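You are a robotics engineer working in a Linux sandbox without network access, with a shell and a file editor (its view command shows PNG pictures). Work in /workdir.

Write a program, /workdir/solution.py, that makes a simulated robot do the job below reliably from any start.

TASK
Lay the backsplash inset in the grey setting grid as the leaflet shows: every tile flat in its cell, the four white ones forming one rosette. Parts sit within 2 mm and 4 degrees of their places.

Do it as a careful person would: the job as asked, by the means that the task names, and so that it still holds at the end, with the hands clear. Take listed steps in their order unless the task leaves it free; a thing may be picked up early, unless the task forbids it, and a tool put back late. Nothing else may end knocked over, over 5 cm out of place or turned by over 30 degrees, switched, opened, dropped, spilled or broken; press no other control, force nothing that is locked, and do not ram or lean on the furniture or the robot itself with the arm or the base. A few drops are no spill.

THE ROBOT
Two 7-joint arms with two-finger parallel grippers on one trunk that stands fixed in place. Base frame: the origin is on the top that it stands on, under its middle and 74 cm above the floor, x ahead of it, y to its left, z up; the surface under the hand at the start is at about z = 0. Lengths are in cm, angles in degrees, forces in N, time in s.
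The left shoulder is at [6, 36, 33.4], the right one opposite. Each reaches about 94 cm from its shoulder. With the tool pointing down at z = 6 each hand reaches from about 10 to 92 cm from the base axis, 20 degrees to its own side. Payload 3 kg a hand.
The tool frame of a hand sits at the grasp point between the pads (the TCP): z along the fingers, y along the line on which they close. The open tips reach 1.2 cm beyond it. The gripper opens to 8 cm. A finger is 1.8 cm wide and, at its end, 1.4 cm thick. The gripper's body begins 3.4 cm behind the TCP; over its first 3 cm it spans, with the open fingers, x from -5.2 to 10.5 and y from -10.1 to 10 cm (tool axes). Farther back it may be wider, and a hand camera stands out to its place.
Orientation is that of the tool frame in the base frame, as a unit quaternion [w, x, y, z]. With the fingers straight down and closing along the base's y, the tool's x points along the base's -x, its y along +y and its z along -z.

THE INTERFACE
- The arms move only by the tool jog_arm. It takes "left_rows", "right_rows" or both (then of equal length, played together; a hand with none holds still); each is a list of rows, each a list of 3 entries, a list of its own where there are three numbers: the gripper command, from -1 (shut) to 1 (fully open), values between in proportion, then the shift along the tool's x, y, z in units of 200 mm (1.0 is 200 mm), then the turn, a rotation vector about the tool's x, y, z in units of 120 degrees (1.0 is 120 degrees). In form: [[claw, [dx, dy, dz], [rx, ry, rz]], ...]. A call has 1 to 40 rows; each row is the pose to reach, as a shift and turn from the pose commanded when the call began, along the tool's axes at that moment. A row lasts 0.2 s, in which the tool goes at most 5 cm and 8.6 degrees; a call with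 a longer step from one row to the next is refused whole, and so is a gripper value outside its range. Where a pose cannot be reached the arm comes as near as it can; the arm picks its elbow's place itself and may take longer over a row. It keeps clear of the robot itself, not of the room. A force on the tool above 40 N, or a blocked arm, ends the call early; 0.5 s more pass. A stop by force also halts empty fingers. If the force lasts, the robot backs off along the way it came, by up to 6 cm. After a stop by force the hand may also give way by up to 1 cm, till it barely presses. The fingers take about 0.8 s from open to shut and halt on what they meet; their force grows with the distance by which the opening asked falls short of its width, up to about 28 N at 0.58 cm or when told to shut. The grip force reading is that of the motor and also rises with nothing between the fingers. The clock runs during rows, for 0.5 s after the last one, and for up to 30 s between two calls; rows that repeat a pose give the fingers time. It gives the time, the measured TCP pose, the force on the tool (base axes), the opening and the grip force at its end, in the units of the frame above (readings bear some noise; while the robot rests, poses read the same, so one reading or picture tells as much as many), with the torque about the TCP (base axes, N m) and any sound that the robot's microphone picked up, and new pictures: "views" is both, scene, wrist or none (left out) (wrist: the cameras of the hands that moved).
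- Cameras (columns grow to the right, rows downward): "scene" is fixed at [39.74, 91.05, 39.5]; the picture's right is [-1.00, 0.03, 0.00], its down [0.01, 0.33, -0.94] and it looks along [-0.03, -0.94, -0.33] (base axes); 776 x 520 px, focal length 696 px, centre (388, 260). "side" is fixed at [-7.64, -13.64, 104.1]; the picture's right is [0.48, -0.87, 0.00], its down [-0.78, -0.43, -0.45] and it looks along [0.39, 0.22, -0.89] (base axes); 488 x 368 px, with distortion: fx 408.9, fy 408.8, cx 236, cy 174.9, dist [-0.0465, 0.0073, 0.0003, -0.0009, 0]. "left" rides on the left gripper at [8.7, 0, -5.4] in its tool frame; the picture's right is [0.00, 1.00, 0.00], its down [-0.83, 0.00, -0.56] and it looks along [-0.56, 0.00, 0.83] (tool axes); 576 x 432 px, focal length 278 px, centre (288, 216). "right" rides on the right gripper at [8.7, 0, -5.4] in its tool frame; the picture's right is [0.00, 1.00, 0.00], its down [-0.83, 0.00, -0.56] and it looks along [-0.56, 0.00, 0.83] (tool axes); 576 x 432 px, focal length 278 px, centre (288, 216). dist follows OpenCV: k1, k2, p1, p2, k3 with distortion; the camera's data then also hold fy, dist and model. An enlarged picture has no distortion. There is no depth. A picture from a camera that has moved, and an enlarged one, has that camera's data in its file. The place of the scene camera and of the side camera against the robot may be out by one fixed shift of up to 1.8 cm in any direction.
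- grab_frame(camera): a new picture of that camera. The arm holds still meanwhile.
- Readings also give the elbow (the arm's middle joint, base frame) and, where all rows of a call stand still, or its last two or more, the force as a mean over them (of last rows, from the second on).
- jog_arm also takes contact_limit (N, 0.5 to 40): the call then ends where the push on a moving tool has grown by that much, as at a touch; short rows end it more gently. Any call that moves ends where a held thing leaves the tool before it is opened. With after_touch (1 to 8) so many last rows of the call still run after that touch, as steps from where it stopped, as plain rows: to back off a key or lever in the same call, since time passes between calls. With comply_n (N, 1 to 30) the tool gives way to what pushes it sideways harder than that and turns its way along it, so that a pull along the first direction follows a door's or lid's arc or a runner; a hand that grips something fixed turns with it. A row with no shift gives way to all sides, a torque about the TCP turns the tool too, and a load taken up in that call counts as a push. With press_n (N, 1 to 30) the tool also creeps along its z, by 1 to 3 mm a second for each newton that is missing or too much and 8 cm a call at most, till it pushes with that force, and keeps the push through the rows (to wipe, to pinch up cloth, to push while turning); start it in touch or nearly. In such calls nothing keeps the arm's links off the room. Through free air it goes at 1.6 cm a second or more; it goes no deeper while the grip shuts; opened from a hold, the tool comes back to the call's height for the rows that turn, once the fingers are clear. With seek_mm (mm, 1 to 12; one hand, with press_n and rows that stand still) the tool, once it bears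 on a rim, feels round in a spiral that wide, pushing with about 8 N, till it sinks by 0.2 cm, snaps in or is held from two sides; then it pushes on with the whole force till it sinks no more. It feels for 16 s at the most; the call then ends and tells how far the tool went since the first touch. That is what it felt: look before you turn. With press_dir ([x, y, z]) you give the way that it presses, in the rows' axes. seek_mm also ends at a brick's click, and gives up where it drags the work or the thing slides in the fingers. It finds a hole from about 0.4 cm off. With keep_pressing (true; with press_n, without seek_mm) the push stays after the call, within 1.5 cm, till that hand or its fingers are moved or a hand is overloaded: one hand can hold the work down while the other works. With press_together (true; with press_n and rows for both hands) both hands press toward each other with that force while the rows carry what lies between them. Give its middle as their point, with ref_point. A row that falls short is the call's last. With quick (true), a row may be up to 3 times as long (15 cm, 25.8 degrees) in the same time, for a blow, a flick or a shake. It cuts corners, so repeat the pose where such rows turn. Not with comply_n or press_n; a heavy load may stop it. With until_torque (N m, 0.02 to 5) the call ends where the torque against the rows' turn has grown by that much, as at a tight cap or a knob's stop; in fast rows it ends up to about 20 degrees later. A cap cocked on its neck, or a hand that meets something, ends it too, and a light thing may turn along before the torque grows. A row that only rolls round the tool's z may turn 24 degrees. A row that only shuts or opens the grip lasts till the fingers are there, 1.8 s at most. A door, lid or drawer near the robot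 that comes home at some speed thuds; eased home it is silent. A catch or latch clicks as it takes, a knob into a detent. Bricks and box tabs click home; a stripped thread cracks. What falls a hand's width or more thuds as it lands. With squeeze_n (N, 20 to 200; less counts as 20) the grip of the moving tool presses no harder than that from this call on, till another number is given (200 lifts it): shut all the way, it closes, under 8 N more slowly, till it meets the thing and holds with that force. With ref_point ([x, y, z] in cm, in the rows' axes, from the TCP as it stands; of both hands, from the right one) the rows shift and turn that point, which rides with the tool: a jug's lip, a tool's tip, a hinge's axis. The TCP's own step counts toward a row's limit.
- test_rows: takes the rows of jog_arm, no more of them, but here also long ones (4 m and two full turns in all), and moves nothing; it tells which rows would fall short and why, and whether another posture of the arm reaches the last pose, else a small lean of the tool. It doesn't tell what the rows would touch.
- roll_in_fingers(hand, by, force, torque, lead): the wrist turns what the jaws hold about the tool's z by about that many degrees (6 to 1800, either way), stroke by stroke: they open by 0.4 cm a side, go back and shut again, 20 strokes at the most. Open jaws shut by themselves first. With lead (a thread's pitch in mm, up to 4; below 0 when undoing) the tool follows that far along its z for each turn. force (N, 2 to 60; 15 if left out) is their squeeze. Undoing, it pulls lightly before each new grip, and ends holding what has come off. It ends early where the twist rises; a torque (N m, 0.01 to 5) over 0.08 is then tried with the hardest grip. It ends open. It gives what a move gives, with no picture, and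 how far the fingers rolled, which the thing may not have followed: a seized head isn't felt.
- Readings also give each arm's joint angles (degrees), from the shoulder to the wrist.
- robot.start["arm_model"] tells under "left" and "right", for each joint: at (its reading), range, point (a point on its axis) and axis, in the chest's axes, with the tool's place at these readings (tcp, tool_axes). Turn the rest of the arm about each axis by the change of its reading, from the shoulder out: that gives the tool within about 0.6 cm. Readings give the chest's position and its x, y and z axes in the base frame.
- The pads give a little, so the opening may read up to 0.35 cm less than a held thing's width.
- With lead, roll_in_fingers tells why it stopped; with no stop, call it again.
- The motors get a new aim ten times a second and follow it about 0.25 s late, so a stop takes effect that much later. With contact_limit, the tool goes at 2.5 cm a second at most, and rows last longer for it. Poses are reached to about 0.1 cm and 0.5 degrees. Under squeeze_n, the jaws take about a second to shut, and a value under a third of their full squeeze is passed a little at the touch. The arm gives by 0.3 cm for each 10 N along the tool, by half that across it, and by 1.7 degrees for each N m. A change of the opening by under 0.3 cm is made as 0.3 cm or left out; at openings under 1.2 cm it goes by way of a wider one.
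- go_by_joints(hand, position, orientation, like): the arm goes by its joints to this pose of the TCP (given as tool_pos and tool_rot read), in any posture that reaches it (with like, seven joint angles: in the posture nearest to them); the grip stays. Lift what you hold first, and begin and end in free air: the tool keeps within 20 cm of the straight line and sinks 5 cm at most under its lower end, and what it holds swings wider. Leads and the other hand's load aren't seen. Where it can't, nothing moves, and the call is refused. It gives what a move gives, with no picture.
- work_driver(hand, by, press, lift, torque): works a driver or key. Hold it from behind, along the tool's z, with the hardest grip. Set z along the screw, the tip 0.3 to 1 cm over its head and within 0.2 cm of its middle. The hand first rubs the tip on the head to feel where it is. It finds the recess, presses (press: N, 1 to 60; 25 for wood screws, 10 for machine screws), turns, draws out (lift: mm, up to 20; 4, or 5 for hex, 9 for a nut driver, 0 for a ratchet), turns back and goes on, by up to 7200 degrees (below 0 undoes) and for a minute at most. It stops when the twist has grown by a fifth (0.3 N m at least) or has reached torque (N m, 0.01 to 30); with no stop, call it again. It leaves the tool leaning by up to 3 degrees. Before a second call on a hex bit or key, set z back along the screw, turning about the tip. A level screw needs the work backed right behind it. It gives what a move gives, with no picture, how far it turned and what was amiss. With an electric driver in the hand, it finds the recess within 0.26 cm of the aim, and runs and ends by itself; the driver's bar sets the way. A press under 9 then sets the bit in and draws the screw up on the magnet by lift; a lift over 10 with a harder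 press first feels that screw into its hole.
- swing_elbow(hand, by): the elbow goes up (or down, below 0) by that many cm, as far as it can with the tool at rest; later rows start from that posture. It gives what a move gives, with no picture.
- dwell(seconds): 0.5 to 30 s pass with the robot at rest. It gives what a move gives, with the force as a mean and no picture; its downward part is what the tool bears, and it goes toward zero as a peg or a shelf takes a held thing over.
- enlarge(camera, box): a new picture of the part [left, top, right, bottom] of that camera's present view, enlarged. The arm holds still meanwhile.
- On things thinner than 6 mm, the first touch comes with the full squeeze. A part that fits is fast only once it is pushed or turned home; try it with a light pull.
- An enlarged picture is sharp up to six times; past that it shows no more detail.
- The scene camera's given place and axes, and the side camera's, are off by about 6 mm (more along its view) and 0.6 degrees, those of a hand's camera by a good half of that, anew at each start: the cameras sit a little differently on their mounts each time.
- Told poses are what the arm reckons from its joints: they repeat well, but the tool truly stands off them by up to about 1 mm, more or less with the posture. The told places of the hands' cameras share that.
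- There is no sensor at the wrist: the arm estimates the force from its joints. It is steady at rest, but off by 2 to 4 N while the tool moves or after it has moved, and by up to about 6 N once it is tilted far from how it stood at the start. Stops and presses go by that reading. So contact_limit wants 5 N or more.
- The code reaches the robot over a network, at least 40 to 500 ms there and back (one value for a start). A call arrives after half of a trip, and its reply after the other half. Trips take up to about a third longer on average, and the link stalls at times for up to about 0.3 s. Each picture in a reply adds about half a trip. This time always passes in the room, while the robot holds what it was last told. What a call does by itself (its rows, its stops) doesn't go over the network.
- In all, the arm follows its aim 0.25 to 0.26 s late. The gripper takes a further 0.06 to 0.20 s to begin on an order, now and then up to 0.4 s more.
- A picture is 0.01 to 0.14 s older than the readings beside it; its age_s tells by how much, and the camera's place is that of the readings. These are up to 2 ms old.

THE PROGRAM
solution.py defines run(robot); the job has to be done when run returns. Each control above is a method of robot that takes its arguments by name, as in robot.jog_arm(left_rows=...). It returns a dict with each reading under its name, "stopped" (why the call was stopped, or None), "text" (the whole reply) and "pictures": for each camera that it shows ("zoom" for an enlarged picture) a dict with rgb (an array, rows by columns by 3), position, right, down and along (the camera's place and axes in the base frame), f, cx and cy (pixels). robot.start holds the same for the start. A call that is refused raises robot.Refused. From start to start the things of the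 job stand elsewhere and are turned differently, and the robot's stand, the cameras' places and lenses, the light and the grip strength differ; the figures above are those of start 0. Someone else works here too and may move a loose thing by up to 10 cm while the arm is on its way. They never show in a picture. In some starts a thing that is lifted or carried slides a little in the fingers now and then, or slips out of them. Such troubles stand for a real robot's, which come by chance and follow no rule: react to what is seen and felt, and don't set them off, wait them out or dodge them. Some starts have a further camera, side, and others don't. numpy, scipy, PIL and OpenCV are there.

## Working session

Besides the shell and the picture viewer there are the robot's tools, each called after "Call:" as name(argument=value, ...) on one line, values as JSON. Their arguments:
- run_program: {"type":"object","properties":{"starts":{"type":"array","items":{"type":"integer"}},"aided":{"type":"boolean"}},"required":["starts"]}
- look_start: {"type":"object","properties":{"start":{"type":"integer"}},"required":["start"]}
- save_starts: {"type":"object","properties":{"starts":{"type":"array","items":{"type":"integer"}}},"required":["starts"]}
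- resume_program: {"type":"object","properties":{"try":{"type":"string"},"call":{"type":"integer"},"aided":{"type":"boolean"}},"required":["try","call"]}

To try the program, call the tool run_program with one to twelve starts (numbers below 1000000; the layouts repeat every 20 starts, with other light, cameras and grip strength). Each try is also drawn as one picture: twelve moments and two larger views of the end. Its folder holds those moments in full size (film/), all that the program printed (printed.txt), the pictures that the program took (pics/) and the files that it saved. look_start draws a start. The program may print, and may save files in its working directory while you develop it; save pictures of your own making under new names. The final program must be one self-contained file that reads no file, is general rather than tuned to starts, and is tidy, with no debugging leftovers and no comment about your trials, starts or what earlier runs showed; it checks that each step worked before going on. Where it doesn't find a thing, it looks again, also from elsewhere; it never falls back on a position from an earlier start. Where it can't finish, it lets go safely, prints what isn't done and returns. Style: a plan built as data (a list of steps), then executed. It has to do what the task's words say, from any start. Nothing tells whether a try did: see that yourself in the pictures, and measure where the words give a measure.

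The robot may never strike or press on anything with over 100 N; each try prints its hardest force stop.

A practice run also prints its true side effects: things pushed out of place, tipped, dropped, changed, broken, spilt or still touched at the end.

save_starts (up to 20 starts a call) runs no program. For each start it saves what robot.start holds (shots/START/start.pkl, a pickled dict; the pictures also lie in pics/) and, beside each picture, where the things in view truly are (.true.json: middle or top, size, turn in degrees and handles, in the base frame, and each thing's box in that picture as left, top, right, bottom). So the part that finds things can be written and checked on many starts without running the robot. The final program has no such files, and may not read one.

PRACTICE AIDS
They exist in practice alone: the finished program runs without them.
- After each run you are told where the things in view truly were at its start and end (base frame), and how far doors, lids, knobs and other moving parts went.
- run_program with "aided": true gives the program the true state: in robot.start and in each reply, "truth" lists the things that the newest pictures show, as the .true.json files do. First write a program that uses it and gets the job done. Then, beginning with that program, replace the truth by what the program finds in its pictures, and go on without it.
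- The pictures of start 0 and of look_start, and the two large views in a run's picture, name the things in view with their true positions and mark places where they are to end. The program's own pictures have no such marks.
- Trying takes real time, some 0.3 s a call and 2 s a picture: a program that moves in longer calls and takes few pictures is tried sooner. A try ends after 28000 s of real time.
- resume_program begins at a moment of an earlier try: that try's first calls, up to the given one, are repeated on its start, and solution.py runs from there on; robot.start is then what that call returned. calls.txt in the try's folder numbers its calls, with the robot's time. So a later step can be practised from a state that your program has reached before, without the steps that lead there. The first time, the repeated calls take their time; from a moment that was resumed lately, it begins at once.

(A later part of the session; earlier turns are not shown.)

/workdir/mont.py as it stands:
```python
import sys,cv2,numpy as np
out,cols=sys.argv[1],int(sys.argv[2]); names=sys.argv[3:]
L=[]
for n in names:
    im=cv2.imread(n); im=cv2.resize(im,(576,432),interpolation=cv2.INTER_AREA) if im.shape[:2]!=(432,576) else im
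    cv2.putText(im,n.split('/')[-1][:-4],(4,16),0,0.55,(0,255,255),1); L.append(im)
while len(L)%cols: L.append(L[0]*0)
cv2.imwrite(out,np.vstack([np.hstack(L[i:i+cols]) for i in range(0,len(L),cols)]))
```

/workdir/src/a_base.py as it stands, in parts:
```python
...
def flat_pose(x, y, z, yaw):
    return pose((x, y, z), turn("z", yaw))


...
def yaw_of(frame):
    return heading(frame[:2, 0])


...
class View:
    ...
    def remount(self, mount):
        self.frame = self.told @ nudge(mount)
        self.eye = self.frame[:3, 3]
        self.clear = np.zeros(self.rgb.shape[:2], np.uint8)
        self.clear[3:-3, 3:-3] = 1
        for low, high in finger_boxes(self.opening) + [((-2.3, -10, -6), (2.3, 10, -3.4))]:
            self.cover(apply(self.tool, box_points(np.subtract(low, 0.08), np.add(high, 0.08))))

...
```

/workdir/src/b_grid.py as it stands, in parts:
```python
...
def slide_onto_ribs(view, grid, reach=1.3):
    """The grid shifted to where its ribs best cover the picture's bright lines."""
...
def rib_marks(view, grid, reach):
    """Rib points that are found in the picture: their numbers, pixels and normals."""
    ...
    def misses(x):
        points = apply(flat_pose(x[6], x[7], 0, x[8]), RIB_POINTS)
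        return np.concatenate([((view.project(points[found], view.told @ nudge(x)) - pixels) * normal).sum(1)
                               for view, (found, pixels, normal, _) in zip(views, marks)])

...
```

```bash
cd /workdir && ls && cat src/a_base.py
```

```text
an.py
calib_an.py
calib_an2.py
data
dev.py
lib0.py
mont.py
pics
runs
shots
solution.py
src
start0
t_cal.py
tmp
"""Lay the backsplash inset: rosette, blue and yellow border, red corners, green trims.

Lengths are in cm, angles in degrees.  Poses are 4 x 4 matrices in the base frame; a part's
frame lies in the middle of its underside with x along its length.
"""
import itertools
from dataclasses import dataclass, field

import cv2
import numpy as np
from scipy import ndimage
from scipy.optimize import least_squares
from scipy.spatial.transform import Rotation

# The kit.
SIZE = {"rosette": (4.8, 4.8, 1.0), "blue": (4.8, 2.4, 1.0), "yellow": (4.8, 2.4, 1.0),
        "red": (2.4, 2.4, 1.0), "trim": (17.2, 1.4, 1.6)}
RIBS = (5.15, 7.9, 9.65)
FRAME_HALF, FRAME_Z, FLOOR_Z, RIB_Z = 11.7, 1.2, 1.5, 1.95

# The robot.
SIDE = {"left": 1, "right": -1}
OTHER = {"left": "right", "right": "left"}
TIP = 1.22
CAMERA_AT = np.array([8.7, 0.0, -5.4])
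CAMERA_AXES = np.array([[0.0, -0.827, -0.5622], [1.0, 0.0, 0.0], [0.0, -0.5622, 0.827]])


# ---------------------------------------------------------------- geometry

def pose(position=(0, 0, 0), rotation=None):
    result = np.eye(4)
    result[:3, 3] = position
    if rotation is not None:
        result[:3, :3] = rotation
    return result


def turn(axis, angle):
    return Rotation.from_euler(axis, angle, degrees=True).as_matrix()


def flat_pose(x, y, z, yaw):
    return pose((x, y, z), turn("z", yaw))


def nudge(vector):
    """The pose of a shift and a rotation vector."""
    return pose(vector[:3], Rotation.from_rotvec(vector[3:6], degrees=True).as_matrix())


def shifted(frame, shift):
    return pose(frame[:3, 3] + shift, frame[:3, :3])


def raised(frame, z):
    return shifted(frame, (0, 0, z - frame[2, 3]))


def inverse(frame):
    return np.linalg.inv(frame)


def apply(frame, points):
    return np.asarray(points, float) @ frame[:3, :3].T + frame[:3, 3]


def wrap(angle, period=360):
    return (angle + period / 2) % period - period / 2


def heading(vector):
    return np.degrees(np.arctan2(vector[1], vector[0]))


def direction(angle):
    return np.array([np.cos(np.radians(angle)), np.sin(np.radians(angle)), 0.0])


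def yaw_of(frame):
    return heading(frame[:2, 0])


def tilt_of(frame):
    return np.degrees(np.arccos(np.clip(frame[2, 2], -1, 1)))


def apart(a, b):
    """Level distance between two poses."""
    return np.linalg.norm(a[:2, 3] - b[:2, 3])


def angle_between(a, b):
    return np.degrees(Rotation.from_matrix(a[:3, :3].T @ b[:3, :3]).magnitude())


def tool_axes(yaw=0.0, tilt=0.0):
    """Fingers down; at yaw 0 the camera is on the robot's side, and tilt raises it."""
    return turn("z", yaw) @ turn("y", tilt) @ np.diag([-1.0, 1.0, -1.0])


def tool_yaw(frame):
    return wrap(heading(frame[:2, 1]) - 90)


def box_points(low, high, step=None):
    """The corners of a box, or a lattice through it."""
    counts = [2 if step is None else int(np.ceil((b - a) / step)) + 1 for a, b in zip(low, high)]
    axes = [np.linspace(a, b, n) for a, b, n in zip(low, high, counts)]
    return np.stack(np.meshgrid(*axes, indexing="ij"), -1).reshape(-1, 3)


def part_points(kind, step=None):
    length, width, height = SIZE[kind]
    return box_points((-length / 2, -width / 2, 0), (length / 2, width / 2, height), step)


def finger_boxes(opening):
    """Pads and shanks of both fingers in the tool frame."""
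    half = opening / 2
    boxes = []
    for side in (1, -1):
        boxes.append(((-0.92, side * half, -0.65), (0.92, side * (half + 1.45), TIP)))
        boxes.append(((-1.1, side * (half + 0.7), -3.4), (1.1, side * (half + 2.7), -0.6)))
    return [(np.minimum(a, b), np.maximum(a, b)) for a, b in boxes]


# ---------------------------------------------------------------- pictures

class View:
    """A picture of a hand's camera, with the camera's pose corrected by its mount."""

    def __init__(self, picture, opening, mount):
        self.rgb = picture["rgb"]
        self.f = picture["f"]
        self.centre = np.array([picture["cx"], picture["cy"]])
        axes = np.stack([picture["right"], picture["down"], picture["along"]], 1)
        self.told = pose(picture["position"], Rotation.from_matrix(axes).as_matrix())
        self.tool = self.told @ inverse(pose(CAMERA_AT, Rotation.from_matrix(CAMERA_AXES).as_matrix()))
        self.opening = opening
        self.remount(mount)

    def remount(self, mount):
        self.frame = self.told @ nudge(mount)
        self.eye = self.frame[:3, 3]
        self.clear = np.zeros(self.rgb.shape[:2], np.uint8)
        self.clear[3:-3, 3:-3] = 1
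        for low, high in finger_boxes(self.opening) + [((-2.3, -10, -6), (2.3, 10, -3.4))]:
            self.cover(apply(self.tool, box_points(np.subtract(low, 0.08), np.add(high, 0.08))))

    def cover(self, points):
        """Mark what lies behind the hull of these points as hidden."""
        depth = (points - self.eye) @ self.frame[:3, 2]
        if depth.min() > 0.2:
            hull = cv2.convexHull(np.round(self.project(points)).astype(np.int32))
            cv2.fillConvexPoly(self.clear, hull, 0)

    def project(self, points, frame=None):
        frame = self.frame if frame is None else frame
        local = (np.asarray(points) - frame[:3, 3]) @ frame[:3, :3]
        return self.centre + self.f * local[..., :2] / np.maximum(local[..., 2:], 0.05)

    def sample(self, pixels, image=None):
        image = self.rgb.astype(np.float32) if image is None else image
        grid = np.clip(pixels - 0.5, -9, 9999).astype(np.float32)
        grid = grid.reshape(len(grid), -1, 2)
        values = cv2.remap(image, grid[..., 0], grid[..., 1], cv2.INTER_LINEAR)
        return values.reshape(pixels.shape[:-1] + image.shape[2:])

    def shows(self, pixels):
        return self.sample(pixels, self.clear.astype(np.float32)) > 0.99

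    def scale(self, point):
        """Pixels a cm at this point."""
        return self.f / np.linalg.norm(point - self.eye)


class Chart:
    """A level patch of the table as a raster: rows run along x and columns along y."""

    def __init__(self, centre, half, step):
        self.step = step
        self.origin = np.asarray(centre[:2], float) - half
        count = np.round(2 * np.broadcast_to(half, 2) / step).astype(int) + 1
        cells = np.stack(np.meshgrid(*map(np.arange, count), indexing="ij"), -1)
        self.xy = self.origin + cells * step

    def render(self, view, z):
        pixels = view.project(np.dstack([self.xy, np.full(self.xy.shape[:2], z)]))
        return view.sample(pixels), view.shows(pixels)

    def stamp(self, length, width, yaw, reach):
        """A turned rectangle with soft edges, in a raster that spans reach each way."""
        span = np.arange(-round(reach / self.step), round(reach / self.step) + 1) * self.step
        local = np.stack(np.meshgrid(span, span, indexing="ij"), -1) @ turn("z", yaw)[:2, :2]
        inside = np.min(np.array([length, width]) / 2 - np.abs(local), -1)
        return np.clip(inside / self.step + 0.5, 0, 1).astype(np.float32)


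def peak(response):
    """Place (between the samples) and height of the highest value in each row."""
    at = np.clip(response.argmax(1), 1, response.shape[1] - 2)
    rows = np.arange(len(at))
    before, top, after = response[rows, at - 1], response[rows, at], response[rows, at + 1]
    offset = 0.5 * (before - after) / np.minimum(before - 2 * top + after, -1e-9)
    return at + np.clip(offset, -0.5, 0.5), np.where(top >= np.maximum(before, after), top, 0)


def along_lines(lines, step):
    """Points along line segments, with their directions and the numbers of their lines."""
    points, ways, numbers = [], [], []
    for number, (start, end) in enumerate(lines):
        start, way = np.asarray(start, float), np.subtract(end, start)
        count = max(int(np.linalg.norm(way) / step), 1)
        points.append(start + np.outer((np.arange(count) + 0.5) / count, way))
        ways.append(np.tile(way / np.linalg.norm(way), (count, 1)))
        numbers.append(np.full(count, number))
    return np.concatenate(points), np.concatenate(ways), np.concatenate(numbers)


def cross_profiles(view, points, ways, offsets):
    """The picture's colours across model lines, at these offsets in pixels."""
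    pixels = view.project(points)
    tangent = view.project(points + 0.02 * ways) - pixels
    tangent /= np.linalg.norm(tangent, axis=1, keepdims=True) + 1e-9
    normal = np.stack([-tangent[:, 1], tangent[:, 0]], 1)
    across = pixels[:, None] + normal[:, None] * offsets[None, :, None]
    colours = view.sample(across[:, :, None] + tangent[:, None, None] * np.arange(-2, 3)[:, None])
    return pixels, normal, colours.mean(2)
```

```bash
cd /workdir && cat src/b_grid.py && cat dev.py && cat t_cal.py && cat lib0.py
```

```text
# ---------------------------------------------------------------- the grid

def rib_lines():
    inner, border, outer = RIBS
    quarter = [((inner, -border, 0), (inner, border, 0)), ((border, -border, 0), (border, outer, 0)),
               ((outer, -outer, 0), (outer, outer, 0)), ((0, 0, 0), (border, 0, 0))]
    return [np.array(line) @ turn("z", 90 * k).T + (0, 0, RIB_Z) for k in range(4) for line in quarter]


RIB_POINTS, RIB_WAYS, _ = along_lines(rib_lines(), 0.4)


def spot_grid(view):
    """The rough pose of the grey square in its wooden frame, or None."""
    chart = Chart((35, 0), (30, 40), 0.25)
    colour, shown = chart.render(view, FLOOR_Z)
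    warmth = (colour[..., 0] - colour[..., 2]) / (colour[..., 0] + colour[..., 2] + 10)
    warmth = np.where(shown, warmth, np.median(warmth[shown])).astype(np.float32)
    best = (0.6, None)
    for yaw in np.arange(-45, 45, 1.5):
        whole = chart.stamp(2 * FRAME_HALF, 2 * FRAME_HALF, yaw, 17)
        grey = chart.stamp(2 * RIBS[2], 2 * RIBS[2], yaw, 17)
        pattern = whole * grey.sum() / whole.sum() - grey
        mean, square, match = (cv2.filter2D(image, -1, kernel) for image, kernel in
                               ((warmth, whole), (warmth ** 2, whole), (warmth, pattern)))
        spread = np.maximum(square - mean ** 2 / whole.sum(), 1.0)
        score = match / np.sqrt(spread * (pattern ** 2).sum())
        at = np.unravel_index(score.argmax(), score.shape)
        if score[at] > best[0]:
            best = (score[at], flat_pose(*chart.xy[at], 0, yaw))
    return best[1]


def rib_ridges(view, grid, reach):
    """How much each rib point looks like a bright line at offsets up to reach (cm)."""
    points, ways = apply(grid, RIB_POINTS), RIB_WAYS @ grid[:3, :3].T
    across = np.cross(ways, (0, 0, 1))
    span = reach * view.scale(grid[:3, 3]) * 1.5 + 4
    offsets = np.arange(-span, span, 0.25)
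    pixels, normal, colours = cross_profiles(view, points, ways, offsets)
    gain = ((view.project(points + 0.01 * across) - pixels) * normal).sum(1) / 0.01
    ridge = -ndimage.gaussian_filter1d(colours.mean(2), 3.5, axis=1, order=2) * 3.5 ** 2
    ridge /= ndimage.uniform_filter1d(colours.mean(2), 25, axis=1) + 20
    limit = np.minimum(np.maximum(reach * np.abs(gain), 1.5), span - 3)
    shown = np.all([view.shows(pixels + k * normal * (limit[:, None] + 2)) for k in (-1, 0, 1)], 0)
    ridge[(np.abs(offsets) > limit[:, None]) | ~shown[:, None]] = 0
    return pixels, normal, gain, offsets, np.maximum(ridge, 0), shown


def slide_onto_ribs(view, grid, reach=1.3):
    """The grid shifted to where its ribs best cover the picture's bright lines."""
    _, _, gain, offsets, ridge, _ = rib_ridges(view, grid, reach)
    across = np.cross(RIB_WAYS, (0, 0, 1))
    shifts = np.arange(-reach, reach, 0.03)
    found = [0.0, 0.0, 0.0]
    for axis in (0, 1):
        votes = sum(np.interp(shifts * across[i, axis] * gain[i], offsets, np.minimum(ridge[i], 0.08))
                    for i in np.flatnonzero(np.abs(across[:, axis]) > 0.5))
        found[axis] = shifts[ndimage.gaussian_filter1d(votes, 4).argmax()]
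    return grid @ pose(found)


def rib_marks(view, grid, reach):
    """Rib points that are found in the picture: their numbers, pixels and normals."""
    pixels, normal, _, offsets, ridge, shown = rib_ridges(view, grid, reach)
    at, height = peak(ridge)
    found = np.flatnonzero(height > 0.03)
    offset = np.interp(at, np.arange(len(offsets)), offsets)
    return found, (pixels + normal * offset[:, None])[found], normal[found], shown.sum()


def calibrate(views, grid, mount):
    """Fit the camera's mount and the grid's pose to pictures of the empty grid.

    Also returns the share of the ribs in view that the fit explains.
    """
    def misses(x):
        points = apply(flat_pose(x[6], x[7], 0, x[8]), RIB_POINTS)
        return np.concatenate([((view.project(points[found], view.told @ nudge(x)) - pixels) * normal).sum(1)
                               for view, (found, pixels, normal, _) in zip(views, marks)])

    x = np.r_[mount, grid[:2, 3], yaw_of(grid)]
    for reach in (0.55, 0.3, 0.15, 0.1):
        marks = [rib_marks(view, slide_onto_ribs(view, grid) if reach > 0.5 else grid, reach) for view in views]
        x = least_squares(lambda x: np.r_[misses(x), x[:6] * 0.4], x, loss="soft_l1" if reach > 0.5 else "cauchy",
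                          f_scale=0.15 + reach, max_nfev=30).x
        grid = flat_pose(x[6], x[7], 0, x[8])
        for view in views:
            view.remount(x[:6])
    return grid, x[:6], np.sum(np.abs(misses(x)) < 0.8) / max(sum(mark[3] for mark in marks), 1)

import glob,pickle,json,time,sys,os
exec(''.join(open(f).read() for f in sorted(glob.glob('/workdir/src/*.py'))))
np.set_printoptions(precision=3,suppress=True,linewidth=170)
def ld(f): return pickle.load(open(f,'rb'))
def truth(i): return json.load(open(f'/workdir/shots/{i}/pics/000_scene.true.json'))['things']
KIND={'ros':'rosette','blu':'blue','yel':'yellow','red':'red','gre':'trim'}
def montage(L,cols,name='/workdir/tmp/m.png'):
    L=[np.clip(x,0,255).astype(np.uint8) for x in L]
    while len(L)%cols: L.append(L[0]*0)
    cv2.imwrite(name,np.vstack([np.hstack(L[i:i+cols]) for i in range(0,len(L),cols)])[:,:,::-1])
exec(open('dev.py').read())
out={}
for i in range(20):
  for h in ('right','left'):
    t=time.time()
    m=np.zeros(6); vs=[View(ld(f'data/{i}/{h}_top.pkl'),8,m)]
    g=spot_grid(vs[0]); g0=g
    g,m,q=calibrate(vs,g,m); qs=[q]
    for k in range(5):
        vs.append(View(ld(f'data/{i}/{h}_cal{k}.pkl'),8,m))
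        if k in (0,2,4): g,m,q=calibrate(vs,g,m); qs.append(q)
    out[i,h]=(g,m)
    print(i,h[0],g[:2,3],round(yaw_of(g),2),m,np.round(qs,2),round(time.time()-t,1))
pickle.dump(out,open('tmp/cal.pkl','wb'))
import numpy as np, cv2, pickle, time
from scipy.spatial.transform import Rotation as Rot
DOWN=np.diag([-1.,1,-1])
def quat2R(q): return Rot.from_quat([q[1],q[2],q[3],q[0]]).as_matrix()
def Rz(d): return Rot.from_euler('z',d,degrees=True).as_matrix()
def Ry(d): return Rot.from_euler('y',d,degrees=True).as_matrix()
def Rx(d): return Rot.from_euler('x',d,degrees=True).as_matrix()
class Arm:
    def __init__(s,robot,hand):
        s.robot=robot; s.h=hand; s.last=robot.start
        s.p=np.array(robot.start[hand+'_tool_pos'],float); s.R=quat2R(robot.start[hand+'_tool_rot']); s.g=1.0
    def meas(s): return np.array(s.last[s.h+'_tool_pos'],float), quat2R(s.last[s.h+'_tool_rot'])
    def rows(s,way,step=3.0,rstep=7.0):
        rows=[];p0,R0=s.p,s.R
        for p,R,g in way:
            p=np.array(p,float); rv=Rot.from_matrix(R0.T@R).as_rotvec()
            n=max(1,int(np.ceil(max(np.linalg.norm(p-p0)/step,np.degrees(np.linalg.norm(rv))/rstep))))
            for i in range(1,n+1):
                rows.append((p0+(p-p0)*i/n,R0@Rot.from_rotvec(rv*i/n).as_matrix(),g))
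            p0,R0=p,R
        return rows
    def enc(s,rows):
        return [[float(g),(s.R.T@(p-s.p)/20).tolist(),(np.degrees(Rot.from_matrix(s.R.T@R).as_rotvec())/120).tolist()] for p,R,g in rows]
    def go(s,p=None,R=None,g=None,step=3.0,hold=0,**kw):
        p=s.p if p is None else np.array(p,float); R=s.R if R is None else R; g=s.g if g is None else g
        rows=s.rows([(p,R,g)],step); rows+= [rows[-1]]*hold
        while rows:
            ch,rows=rows[:40],rows[40:]
            r=s.robot.jog_arm(**{s.h+'_rows':s.enc(ch)},**kw); s.last=r
            s.p,s.R,s.g=ch[-1]
            if r['stopped']:
                print('STOP',r['stopped']); s.p,s.R=s.meas(); break
        mp,mR=s.meas()
        print(s.h,'cmd',np.round(s.p,2),'err',np.round(mp-s.p,2),np.round(np.degrees(Rot.from_matrix(mR@s.R.T).as_rotvec()),2),'F',r[s.h+'_ft_force'],'open',r[s.h+'_opening'],r[s.h+'_gripper_force'],'q',r[s.h+'_joint angles'],'t',r['t'])
        return r
def save(name,pic):
    cv2.imwrite(name+'.png',pic['rgb'][:,:,::-1]); pickle.dump(pic,open(name+'.pkl','wb'))
def proj(pic,P):
    d=np.array(P,float)-pic['position']; z=d@pic['along']
    return np.stack([pic['cx']+pic['f']*(d@pic['right'])/z, pic['cy']+pic['f']*(d@pic['down'])/z],-1)
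def zoom(robot,cam,pic,P,k,name):
    u,v=proj(pic,P); H,W=pic['rgb'].shape[:2]; w,h=W/k/2,H/k/2
    u=np.clip(u,w,W-w); v=np.clip(v,h,H-h)
    r=robot.enlarge(camera=cam,box=[int(u-w),int(v-h),int(u+w),int(v+h)]); save(name,r['pictures']['zoom']); return r['pictures']['zoom']
```

```bash
cd /workdir && cat solution.py; ls runs; ls data/0
```

```text
import numpy as np, cv2, pickle, time
from scipy.spatial.transform import Rotation as Rot
DOWN=np.diag([-1.,1,-1])
def quat2R(q): return Rot.from_quat([q[1],q[2],q[3],q[0]]).as_matrix()
def Rz(d): return Rot.from_euler('z',d,degrees=True).as_matrix()
def Ry(d): return Rot.from_euler('y',d,degrees=True).as_matrix()
def Rx(d): return Rot.from_euler('x',d,degrees=True).as_matrix()
class Arm:
    def __init__(s,robot,hand):
        s.robot=robot; s.h=hand; s.last=robot.start
        s.p=np.array(robot.start[hand+'_tool_pos'],float); s.R=quat2R(robot.start[hand+'_tool_rot']); s.g=1.0
    def meas(s): return np.array(s.last[s.h+'_tool_pos'],float), quat2R(s.last[s.h+'_tool_rot'])
    def rows(s,way,step=3.0,rstep=7.0):
        rows=[];p0,R0=s.p,s.R
        for p,R,g in way:
            p=np.array(p,float); rv=Rot.from_matrix(R0.T@R).as_rotvec()
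            n=max(1,int(np.ceil(max(np.linalg.norm(p-p0)/step,np.degrees(np.linalg.norm(rv))/rstep))))
            for i in range(1,n+1):
                rows.append((p0+(p-p0)*i/n,R0@Rot.from_rotvec(rv*i/n).as_matrix(),g))
            p0,R0=p,R
        return rows
    def enc(s,rows):
        return [[float(g),(s.R.T@(p-s.p)/20).tolist(),(np.degrees(Rot.from_matrix(s.R.T@R).as_rotvec())/120).tolist()] for p,R,g in rows]
    def go(s,p=None,R=None,g=None,step=3.0,hold=0,**kw):
        p=s.p if p is None else np.array(p,float); R=s.R if R is None else R; g=s.g if g is None else g
        rows=s.rows([(p,R,g)],step); rows+= [rows[-1]]*hold
        while rows:
            ch,rows=rows[:40],rows[40:]
            r=s.robot.jog_arm(**{s.h+'_rows':s.enc(ch)},**kw); s.last=r
            s.p,s.R,s.g=ch[-1]
            if r['stopped']:
                print('STOP',r['stopped']); s.p,s.R=s.meas(); break
        mp,mR=s.meas()
        print(s.h,'cmd',np.round(s.p,2),'err',np.round(mp-s.p,2),np.round(np.degrees(Rot.from_matrix(mR@s.R.T).as_rotvec()),2),'F',r[s.h+'_ft_force'],'open',r[s.h+'_opening'],r[s.h+'_gripper_force'],'q',r[s.h+'_joint angles'],'t',r['t'])
        return r
def save(name,pic):
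    cv2.imwrite(name+'.png',pic['rgb'][:,:,::-1]); pickle.dump(pic,open(name+'.pkl','wb'))
def proj(pic,P):
    d=np.array(P,float)-pic['position']; z=d@pic['along']
    return np.stack([pic['cx']+pic['f']*(d@pic['right'])/z, pic['cy']+pic['f']*(d@pic['down'])/z],-1)
def zoom(robot,cam,pic,P,k,name):
    u,v=proj(pic,P); H,W=pic['rgb'].shape[:2]; w,h=W/k/2,H/k/2
    u=np.clip(u,w,W-w); v=np.clip(v,h,H-h)
    r=robot.enlarge(camera=cam,box=[int(u-w),int(v-h),int(u+w),int(v+h)]); save(name,r['pictures']['zoom']); return r['pictures']['zoom']
import builtins
def camto(A,C,tilt,yaw,name):
    R=Rz(yaw)@Ry(tilt)@DOWN
    p=np.array(C)-R@np.array([8.7,0,-5.4])
    r=A.go(p,R,views='wrist',hold=1,step=4.5); pic=r['pictures'][A.h]; pic['q']=r[A.h+'_joint angles']; pic['tcp']=r[A.h+'_tool_pos']; save(name,pic)
def run(robot):
    import sys,io
    out=sys.stdout; sys.stdout=open('log.txt','w')
    R=Arm(robot,'right'); L=Arm(robot,'left')
    G=np.array([33,3.5,0])
    R.go(R.p+[-2,0,6]); L.go(L.p+[-2,0,6])
    for A,O,sg in ((R,L,1),(L,R,-1)):
        O.go([44,45*sg,48],DOWN,step=4.5)
        camto(A,[32,3,34],28,0,A.h+'_top')
        camto(A,[30,22*sg,32],34,0,A.h+'_side')
        camto(A,[24,12*sg,28],34,-50*sg,A.h+'_base')
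        camto(A,[36,26*sg,36],12,0,A.h+'_trim')
        camto(A,[24,3,36],0,0,A.h+'_leaf')
        for i,(yaw,d,h,tilt) in enumerate(((0,-6,20,20),(0,-10,13,0),(90,-10,13,0),(90,-5,21,22),(180,-7,19,0))):
            camto(A,G+Rz(yaw*sg)@np.array([d,0,h]),tilt,yaw*sg,f'{A.h}_cal{i}')
        A.go([33,3.75,22],Rz(90*sg)@DOWN)
        A.go([33,3.75,32],DOWN)
    sys.stdout.flush(); sys.stdout=out
002_start1
003_start4
004_start4
005_start4
006_start4
007_start0
007_start1
007_start2
007_start3
008_start10
008_start11
008_start4
008_start5
008_start6
008_start7
008_start8
008_start9
009_start12
009_start13
009_start14
009_start15
009_start16
009_start17
009_start18
009_start19
calls.txt
film
film.png
left_base.pkl
left_base.png
left_cal0.pkl
left_cal0.png
left_cal1.pkl
left_cal1.png
left_cal2.pkl
left_cal2.png
left_cal3.pkl
left_cal3.png
left_cal4.pkl
left_cal4.png
left_leaf.pkl
left_leaf.png
left_side.pkl
left_side.png
left_top.pkl
left_top.png
left_trim.pkl
left_trim.png
log.txt
pics
printed.txt
right_base.pkl
right_base.png
right_cal0.pkl
right_cal0.png
right_cal1.pkl
right_cal1.png
right_cal2.pkl
right_cal2.png
right_cal3.pkl
right_cal3.png
right_cal4.pkl
right_cal4.png
right_leaf.pkl
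right_leaf.png
right_side.pkl
right_side.png
right_top.pkl
right_top.png
right_trim.pkl
right_trim.png
solution.py
```

View /workdir/start0/pics/000_scene.png

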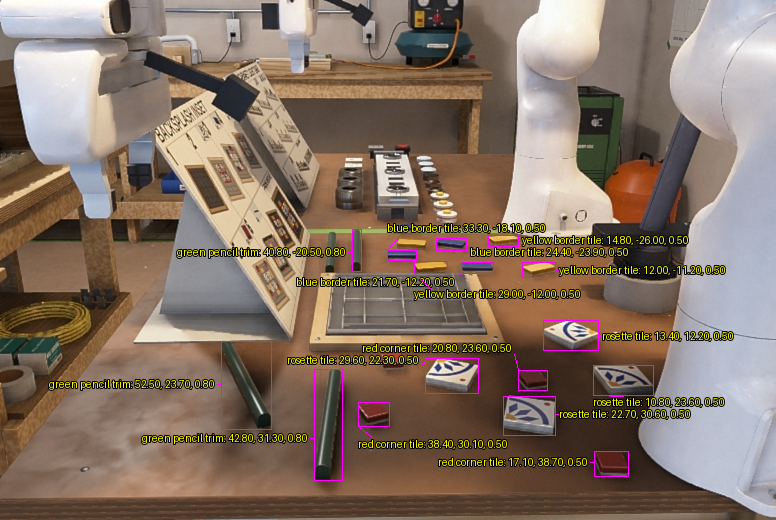

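```bash
cd /workdir && python mont.py tmp/m.png 3 data/0/right_top.png data/0/right_side.png data/0/right_base.png data/0/left_side.png data/0/left_base.png data/0/right_leaf.png data/0/right_trim.png data/0/left_trim.png data/0/right_cal1.png
```

```text
(no output)
```

View /workdir/tmp/m.png

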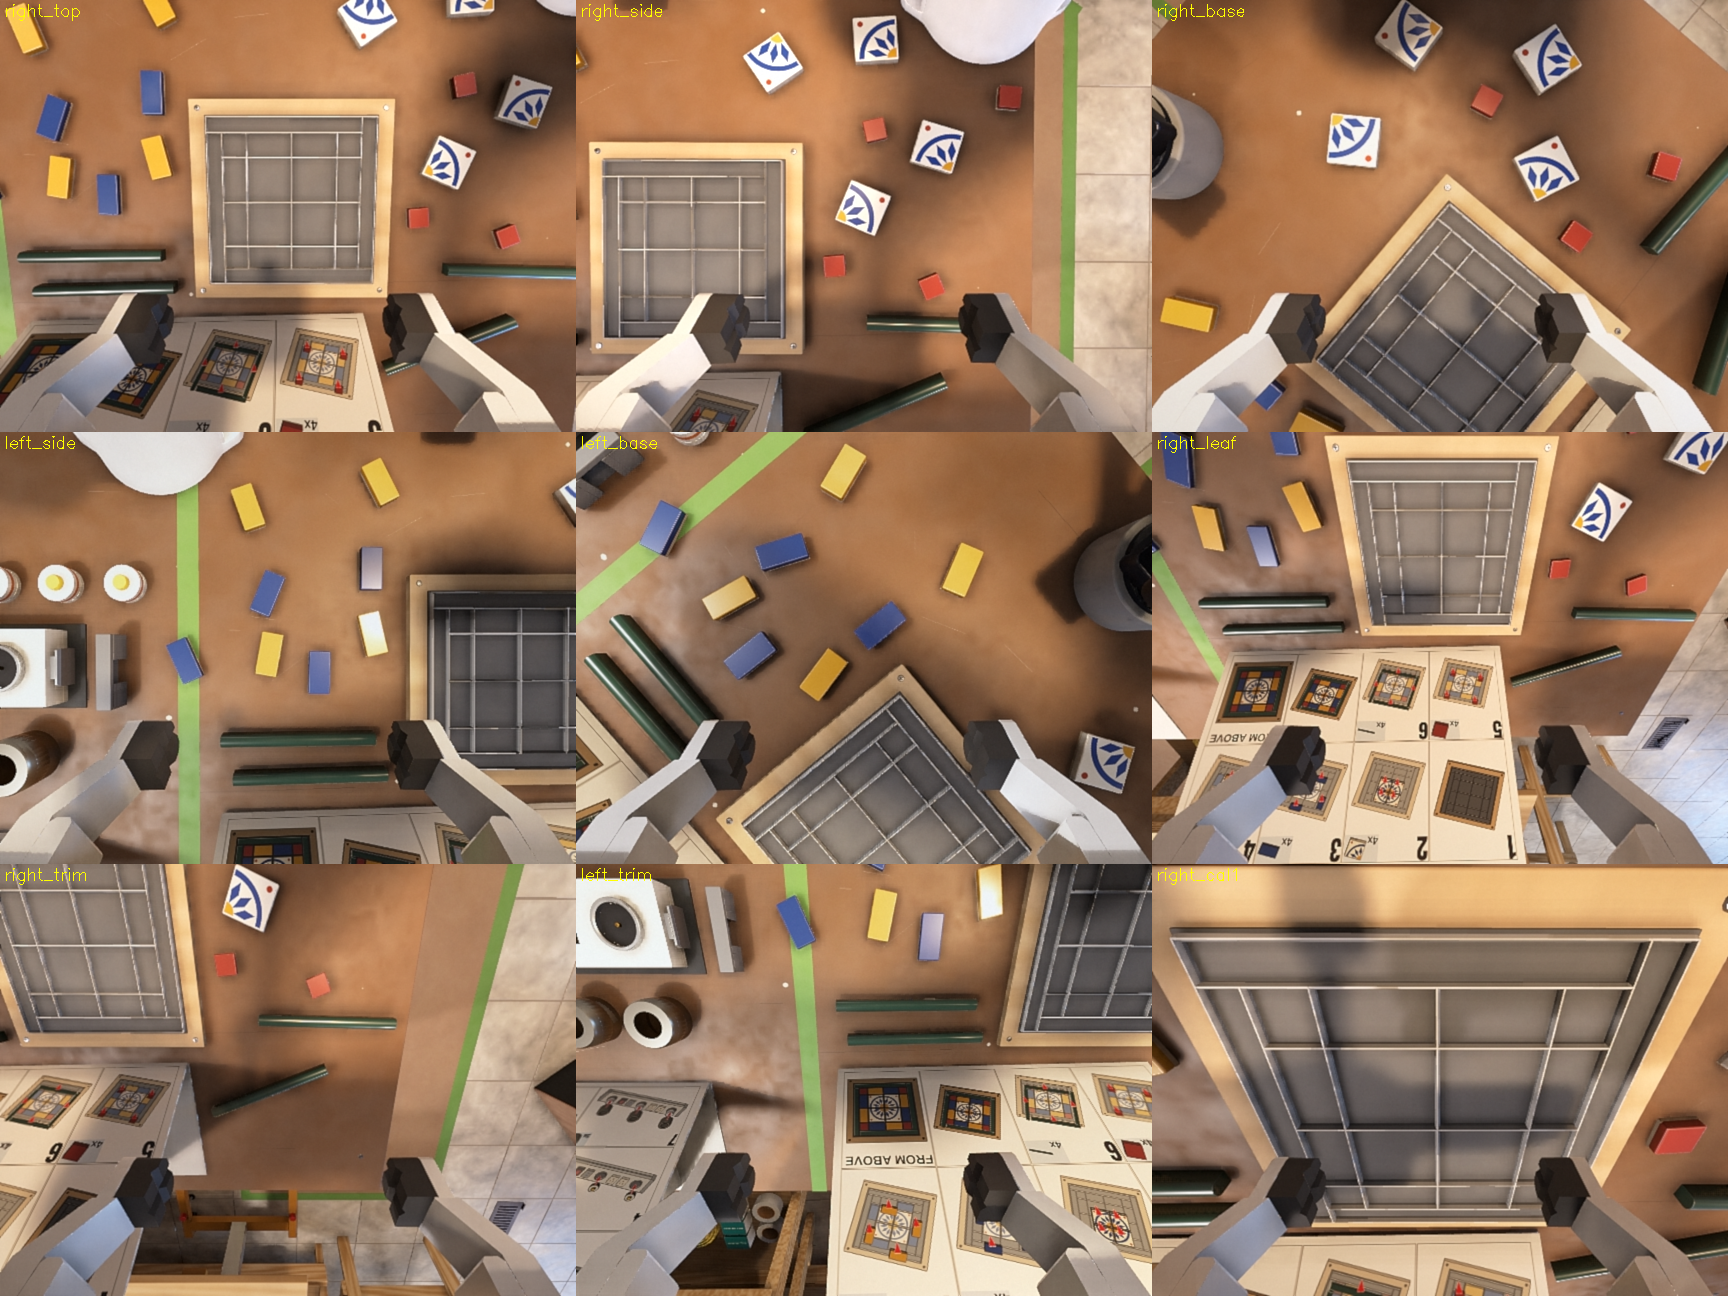

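```bash
cd /workdir && python - <<'EOF'
s=open('src/a_base.py').read()
s=s.replace("from scipy.optimize import least_squares\n","")
s=s.replace('''def along_lines(''','''def robust_fit(misses, x, expected, spread, scale, rounds=5):
    """Least squares in which misses beyond scale count little and x keeps near what is expected."""
    x, hold = np.array(x, float), 1 / np.square(spread)
    for _ in range(rounds):
        miss = misses(x)
        slope = np.stack([misses(x + step) - miss for step in np.eye(len(x)) * 1e-3], 1) / 1e-3
        weighted = slope.T / (1 + (miss / scale) ** 2) / (4 * scale) ** 2
        x -= np.linalg.solve(weighted @ slope + np.diag(hold), weighted @ miss + hold * (x - expected))
    return x


def along_lines(''')
open('src/a_base.py','w').write(s)
s=open('src/b_grid.py').read()
a=s.index("    x = np.r_[mount, grid[:2, 3], yaw_of(grid)]")
s=s[:a]+'''    x = np.r_[mount, grid[:2, 3], yaw_of(grid)]
    for reach, scale in ((0.55, 1.5), (0.3, 0.8), (0.15, 0.5), (0.1, 0.4)):
        marks = [rib_marks(view, slide_onto_ribs(view, grid) if reach > 0.5 else grid, reach) for view in views]
        x = robust_fit(misses, x, np.r_[np.zeros(6), x[6:]], (0.25, 0.25, 0.6, 0.4, 0.4, 0.4, 2, 2, 3), scale)
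        grid = flat_pose(x[6], x[7], 0, x[8])
        for view in views:
            view.remount(x[:6])
    return grid, x[:6], np.sum(np.abs(misses(x)) < 0.8) / max(sum(mark[3] for mark in marks), 1)
'''
open('src/b_grid.py','w').write(s)
EOF
python t_cal.py
```

```text
0 r [34.162  3.757] -0.11 [ 0.328  0.185 -0.15  -0.215  0.227  0.016] [0.92 0.95 0.96 0.95] 2.3
0 l [34.114  3.764] -0.29 [ 0.186  0.408 -0.174  0.095  0.083  0.255] [0.93 0.96 0.92 0.92] 2.2
1 r [34.255  3.819] -0.13 [ 0.02   0.018  0.862 -0.174 -0.123 -0.017] [0.96 0.97 0.95 0.94] 2.3
1 l [34.314  3.74 ] -0.13 [ 0.264 -0.085 -0.517  0.034 -0.425 -0.043] [0.87 0.85 0.85 0.85] 2.2
2 r [34.073  3.776] 0.32 [-0.043 -0.301 -0.056  0.027 -0.114 -0.265] [0.84 0.88 0.85 0.85] 2.2
2 l [34.101  3.841] 0.08 [-0.033  0.137 -0.233  0.156 -0.055 -0.321] [0.96 0.91 0.88 0.79] 2.2
3 r [34.097  3.784] -0.11 [ 0.23  -0.101  0.639  0.11   0.289  0.175] [0.83 0.9  0.92 0.91] 2.4
3 l [34.115  3.83 ] 0.13 [ 0.215  0.085 -0.169  0.093  0.447 -0.385] [0.87 0.9  0.9  0.91] 2.3
4 r [34.251  3.84 ] -0.25 [ 0.06   0.046 -0.87  -0.047 -0.094  0.041] [0.88 0.93 0.95 0.94] 2.5
4 l [34.305  3.866] 0.04 [-0.076  0.343 -1.192 -0.094 -0.066 -0.131] [0.92 0.92 0.86 0.86] 2.6
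5 r [34.14  3.8 ] -0.16 [-0.075  0.089 -0.322  0.13   0.607 -0.006] [0.85 0.91 0.92 0.93] 2.8
5 l [34.13   3.841] 0.03 [ 0.091 -0.192 -0.204  0.258  0.046 -0.073] [0.9  0.88 0.88 0.88] 2.7
6 r [34.2    3.738] -0.13 [ 0.172  0.058  0.044  0.356 -0.116 -0.084] [0.92 0.93 0.94 0.94] 2.8
6 l [34.283  3.721] -0.04 [ 0.073 -0.34   0.146  0.001  0.05   0.305] [0.9  0.91 0.9  0.89] 2.7
7 r [34.261  3.708] 0.03 [-0.24   0.003  0.479  0.422 -0.405  0.245] [0.91 0.91 0.91 0.91] 2.7
7 l [34.316  3.693] 0.23 [ 0.089  0.155  0.294  0.608 -0.115 -0.331] [0.93 0.93 0.91 0.92] 2.7
8 r [34.246  3.782] -0.32 [ 0.292 -0.009 -0.836  0.469  0.141  0.576] [0.84 0.87 0.91 0.9 ] 2.7
8 l [34.181  3.712] 0.2 [-0.014  0.073 -0.312 -0.327 -0.257 -0.475] [0.86 0.87 0.86 0.87] 2.8
9 r [34.13   3.686] 0.72 [ 0.349  0.017  0.408 -0.227  0.065 -0.52 ] [0.84 0.88 0.89 0.89] 2.6
9 l [34.157  3.662] -0.15 [-0.131  0.432  0.045  0.336 -0.265 -0.218] [0.91 0.94 0.9  0.9 ] 2.9
10 r [34.301  3.889] 0.38 [-0.153 -0.128  0.152 -0.157  0.181 -0.258] [0.88 0.92 0.94 0.94] 2.9
10 l [34.301  3.831] -0.2 [-0.096  0.181  0.465  0.166 -0.532  0.21 ] [0.96 0.93 0.9  0.91] 2.9
11 r [34.147  3.926] 0.68 [-0.115 -0.29  -0.106  0.372  0.005 -0.663] [0.92 0.94 0.96 0.91] 2.9
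11 l [34.186  3.852] 0.36 [-0.179 -0.197 -0.017 -0.218  0.085 -0.024] [0.93 0.92 0.93 0.93] 2.7
12 r [34.118  3.791] -0.2 [ 0.013 -0.24  -0.003  0.001 -0.377  0.3  ] [0.85 0.9  0.9  0.88] 2.8
12 l [34.126  3.78 ] -0.13 [ 0.17   0.274  0.122 -0.134 -0.276 -0.441] [0.94 0.94 0.91 0.92] 2.8
13 r [34.116  3.871] 0.29 [-0.003 -0.246 -0.1    0.042  0.181 -0.133] [0.93 0.94 0.94 0.95] 2.7
13 l [34.11   3.892] 0.01 [-0.084  0.096 -0.268 -0.037  0.055  0.011] [0.82 0.83 0.84 0.87] 2.9
14 r [34.105  3.848] 0.14 [ 0.058 -0.007 -0.259  0.169 -0.061  0.099] [0.81 0.85 0.88 0.89] 2.9
14 l [34.143  3.883] 0.17 [-0.096  0.22  -0.373 -0.228  0.025  0.05 ] [0.89 0.94 0.93 0.93] 3.0
15 r [34.086  3.677] 0.05 [ 0.08  -0.199 -0.43  -0.066  0.427 -0.045] [0.84 0.88 0.92 0.93] 2.7
15 l [34.162  3.687] 0.23 [-0.098  0.044 -0.317  0.042  0.353 -0.251] [0.9  0.95 0.92 0.94] 2.4
16 r [34.238  3.777] -0.23 [-0.298 -0.398 -0.159  0.42  -0.03   0.317] [0.85 0.89 0.9  0.9 ] 2.9
16 l [34.319  3.838] 0.03 [-0.342  0.054  0.871  0.052  0.046  0.025] [0.87 0.92 0.88 0.9 ] 3.2
17 r [34.154  3.795] -0.16 [-0.208  0.184 -0.109 -0.17  -0.367 -0.094] [0.95 0.96 0.96 0.96] 2.9
17 l [34.137  3.816] -0.05 [ 0.216 -0.096 -0.591  0.13  -0.002  0.257] [0.94 0.93 0.93 0.92] 3.0
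18 r [34.323  3.859] -0.17 [-0.146 -0.133  0.344  0.156  0.266 -0.054] [0.93 0.95 0.97 0.95] 3.1
18 l [34.296  3.846] -0.13 [ 0.094  0.2    0.556 -0.119  0.015  0.208] [0.96 0.93 0.9  0.91] 3.0
19 r [34.15   3.821] -0.03 [-0.132 -0.066  0.595  0.156 -0.312  0.293] [0.88 0.92 0.93 0.92] 3.1
19 l [34.126  3.815] 0.19 [ 0.201 -0.102 -0.176  0.261  0.326 -0.272] [0.89 0.91 0.91 0.91] 3.0
```

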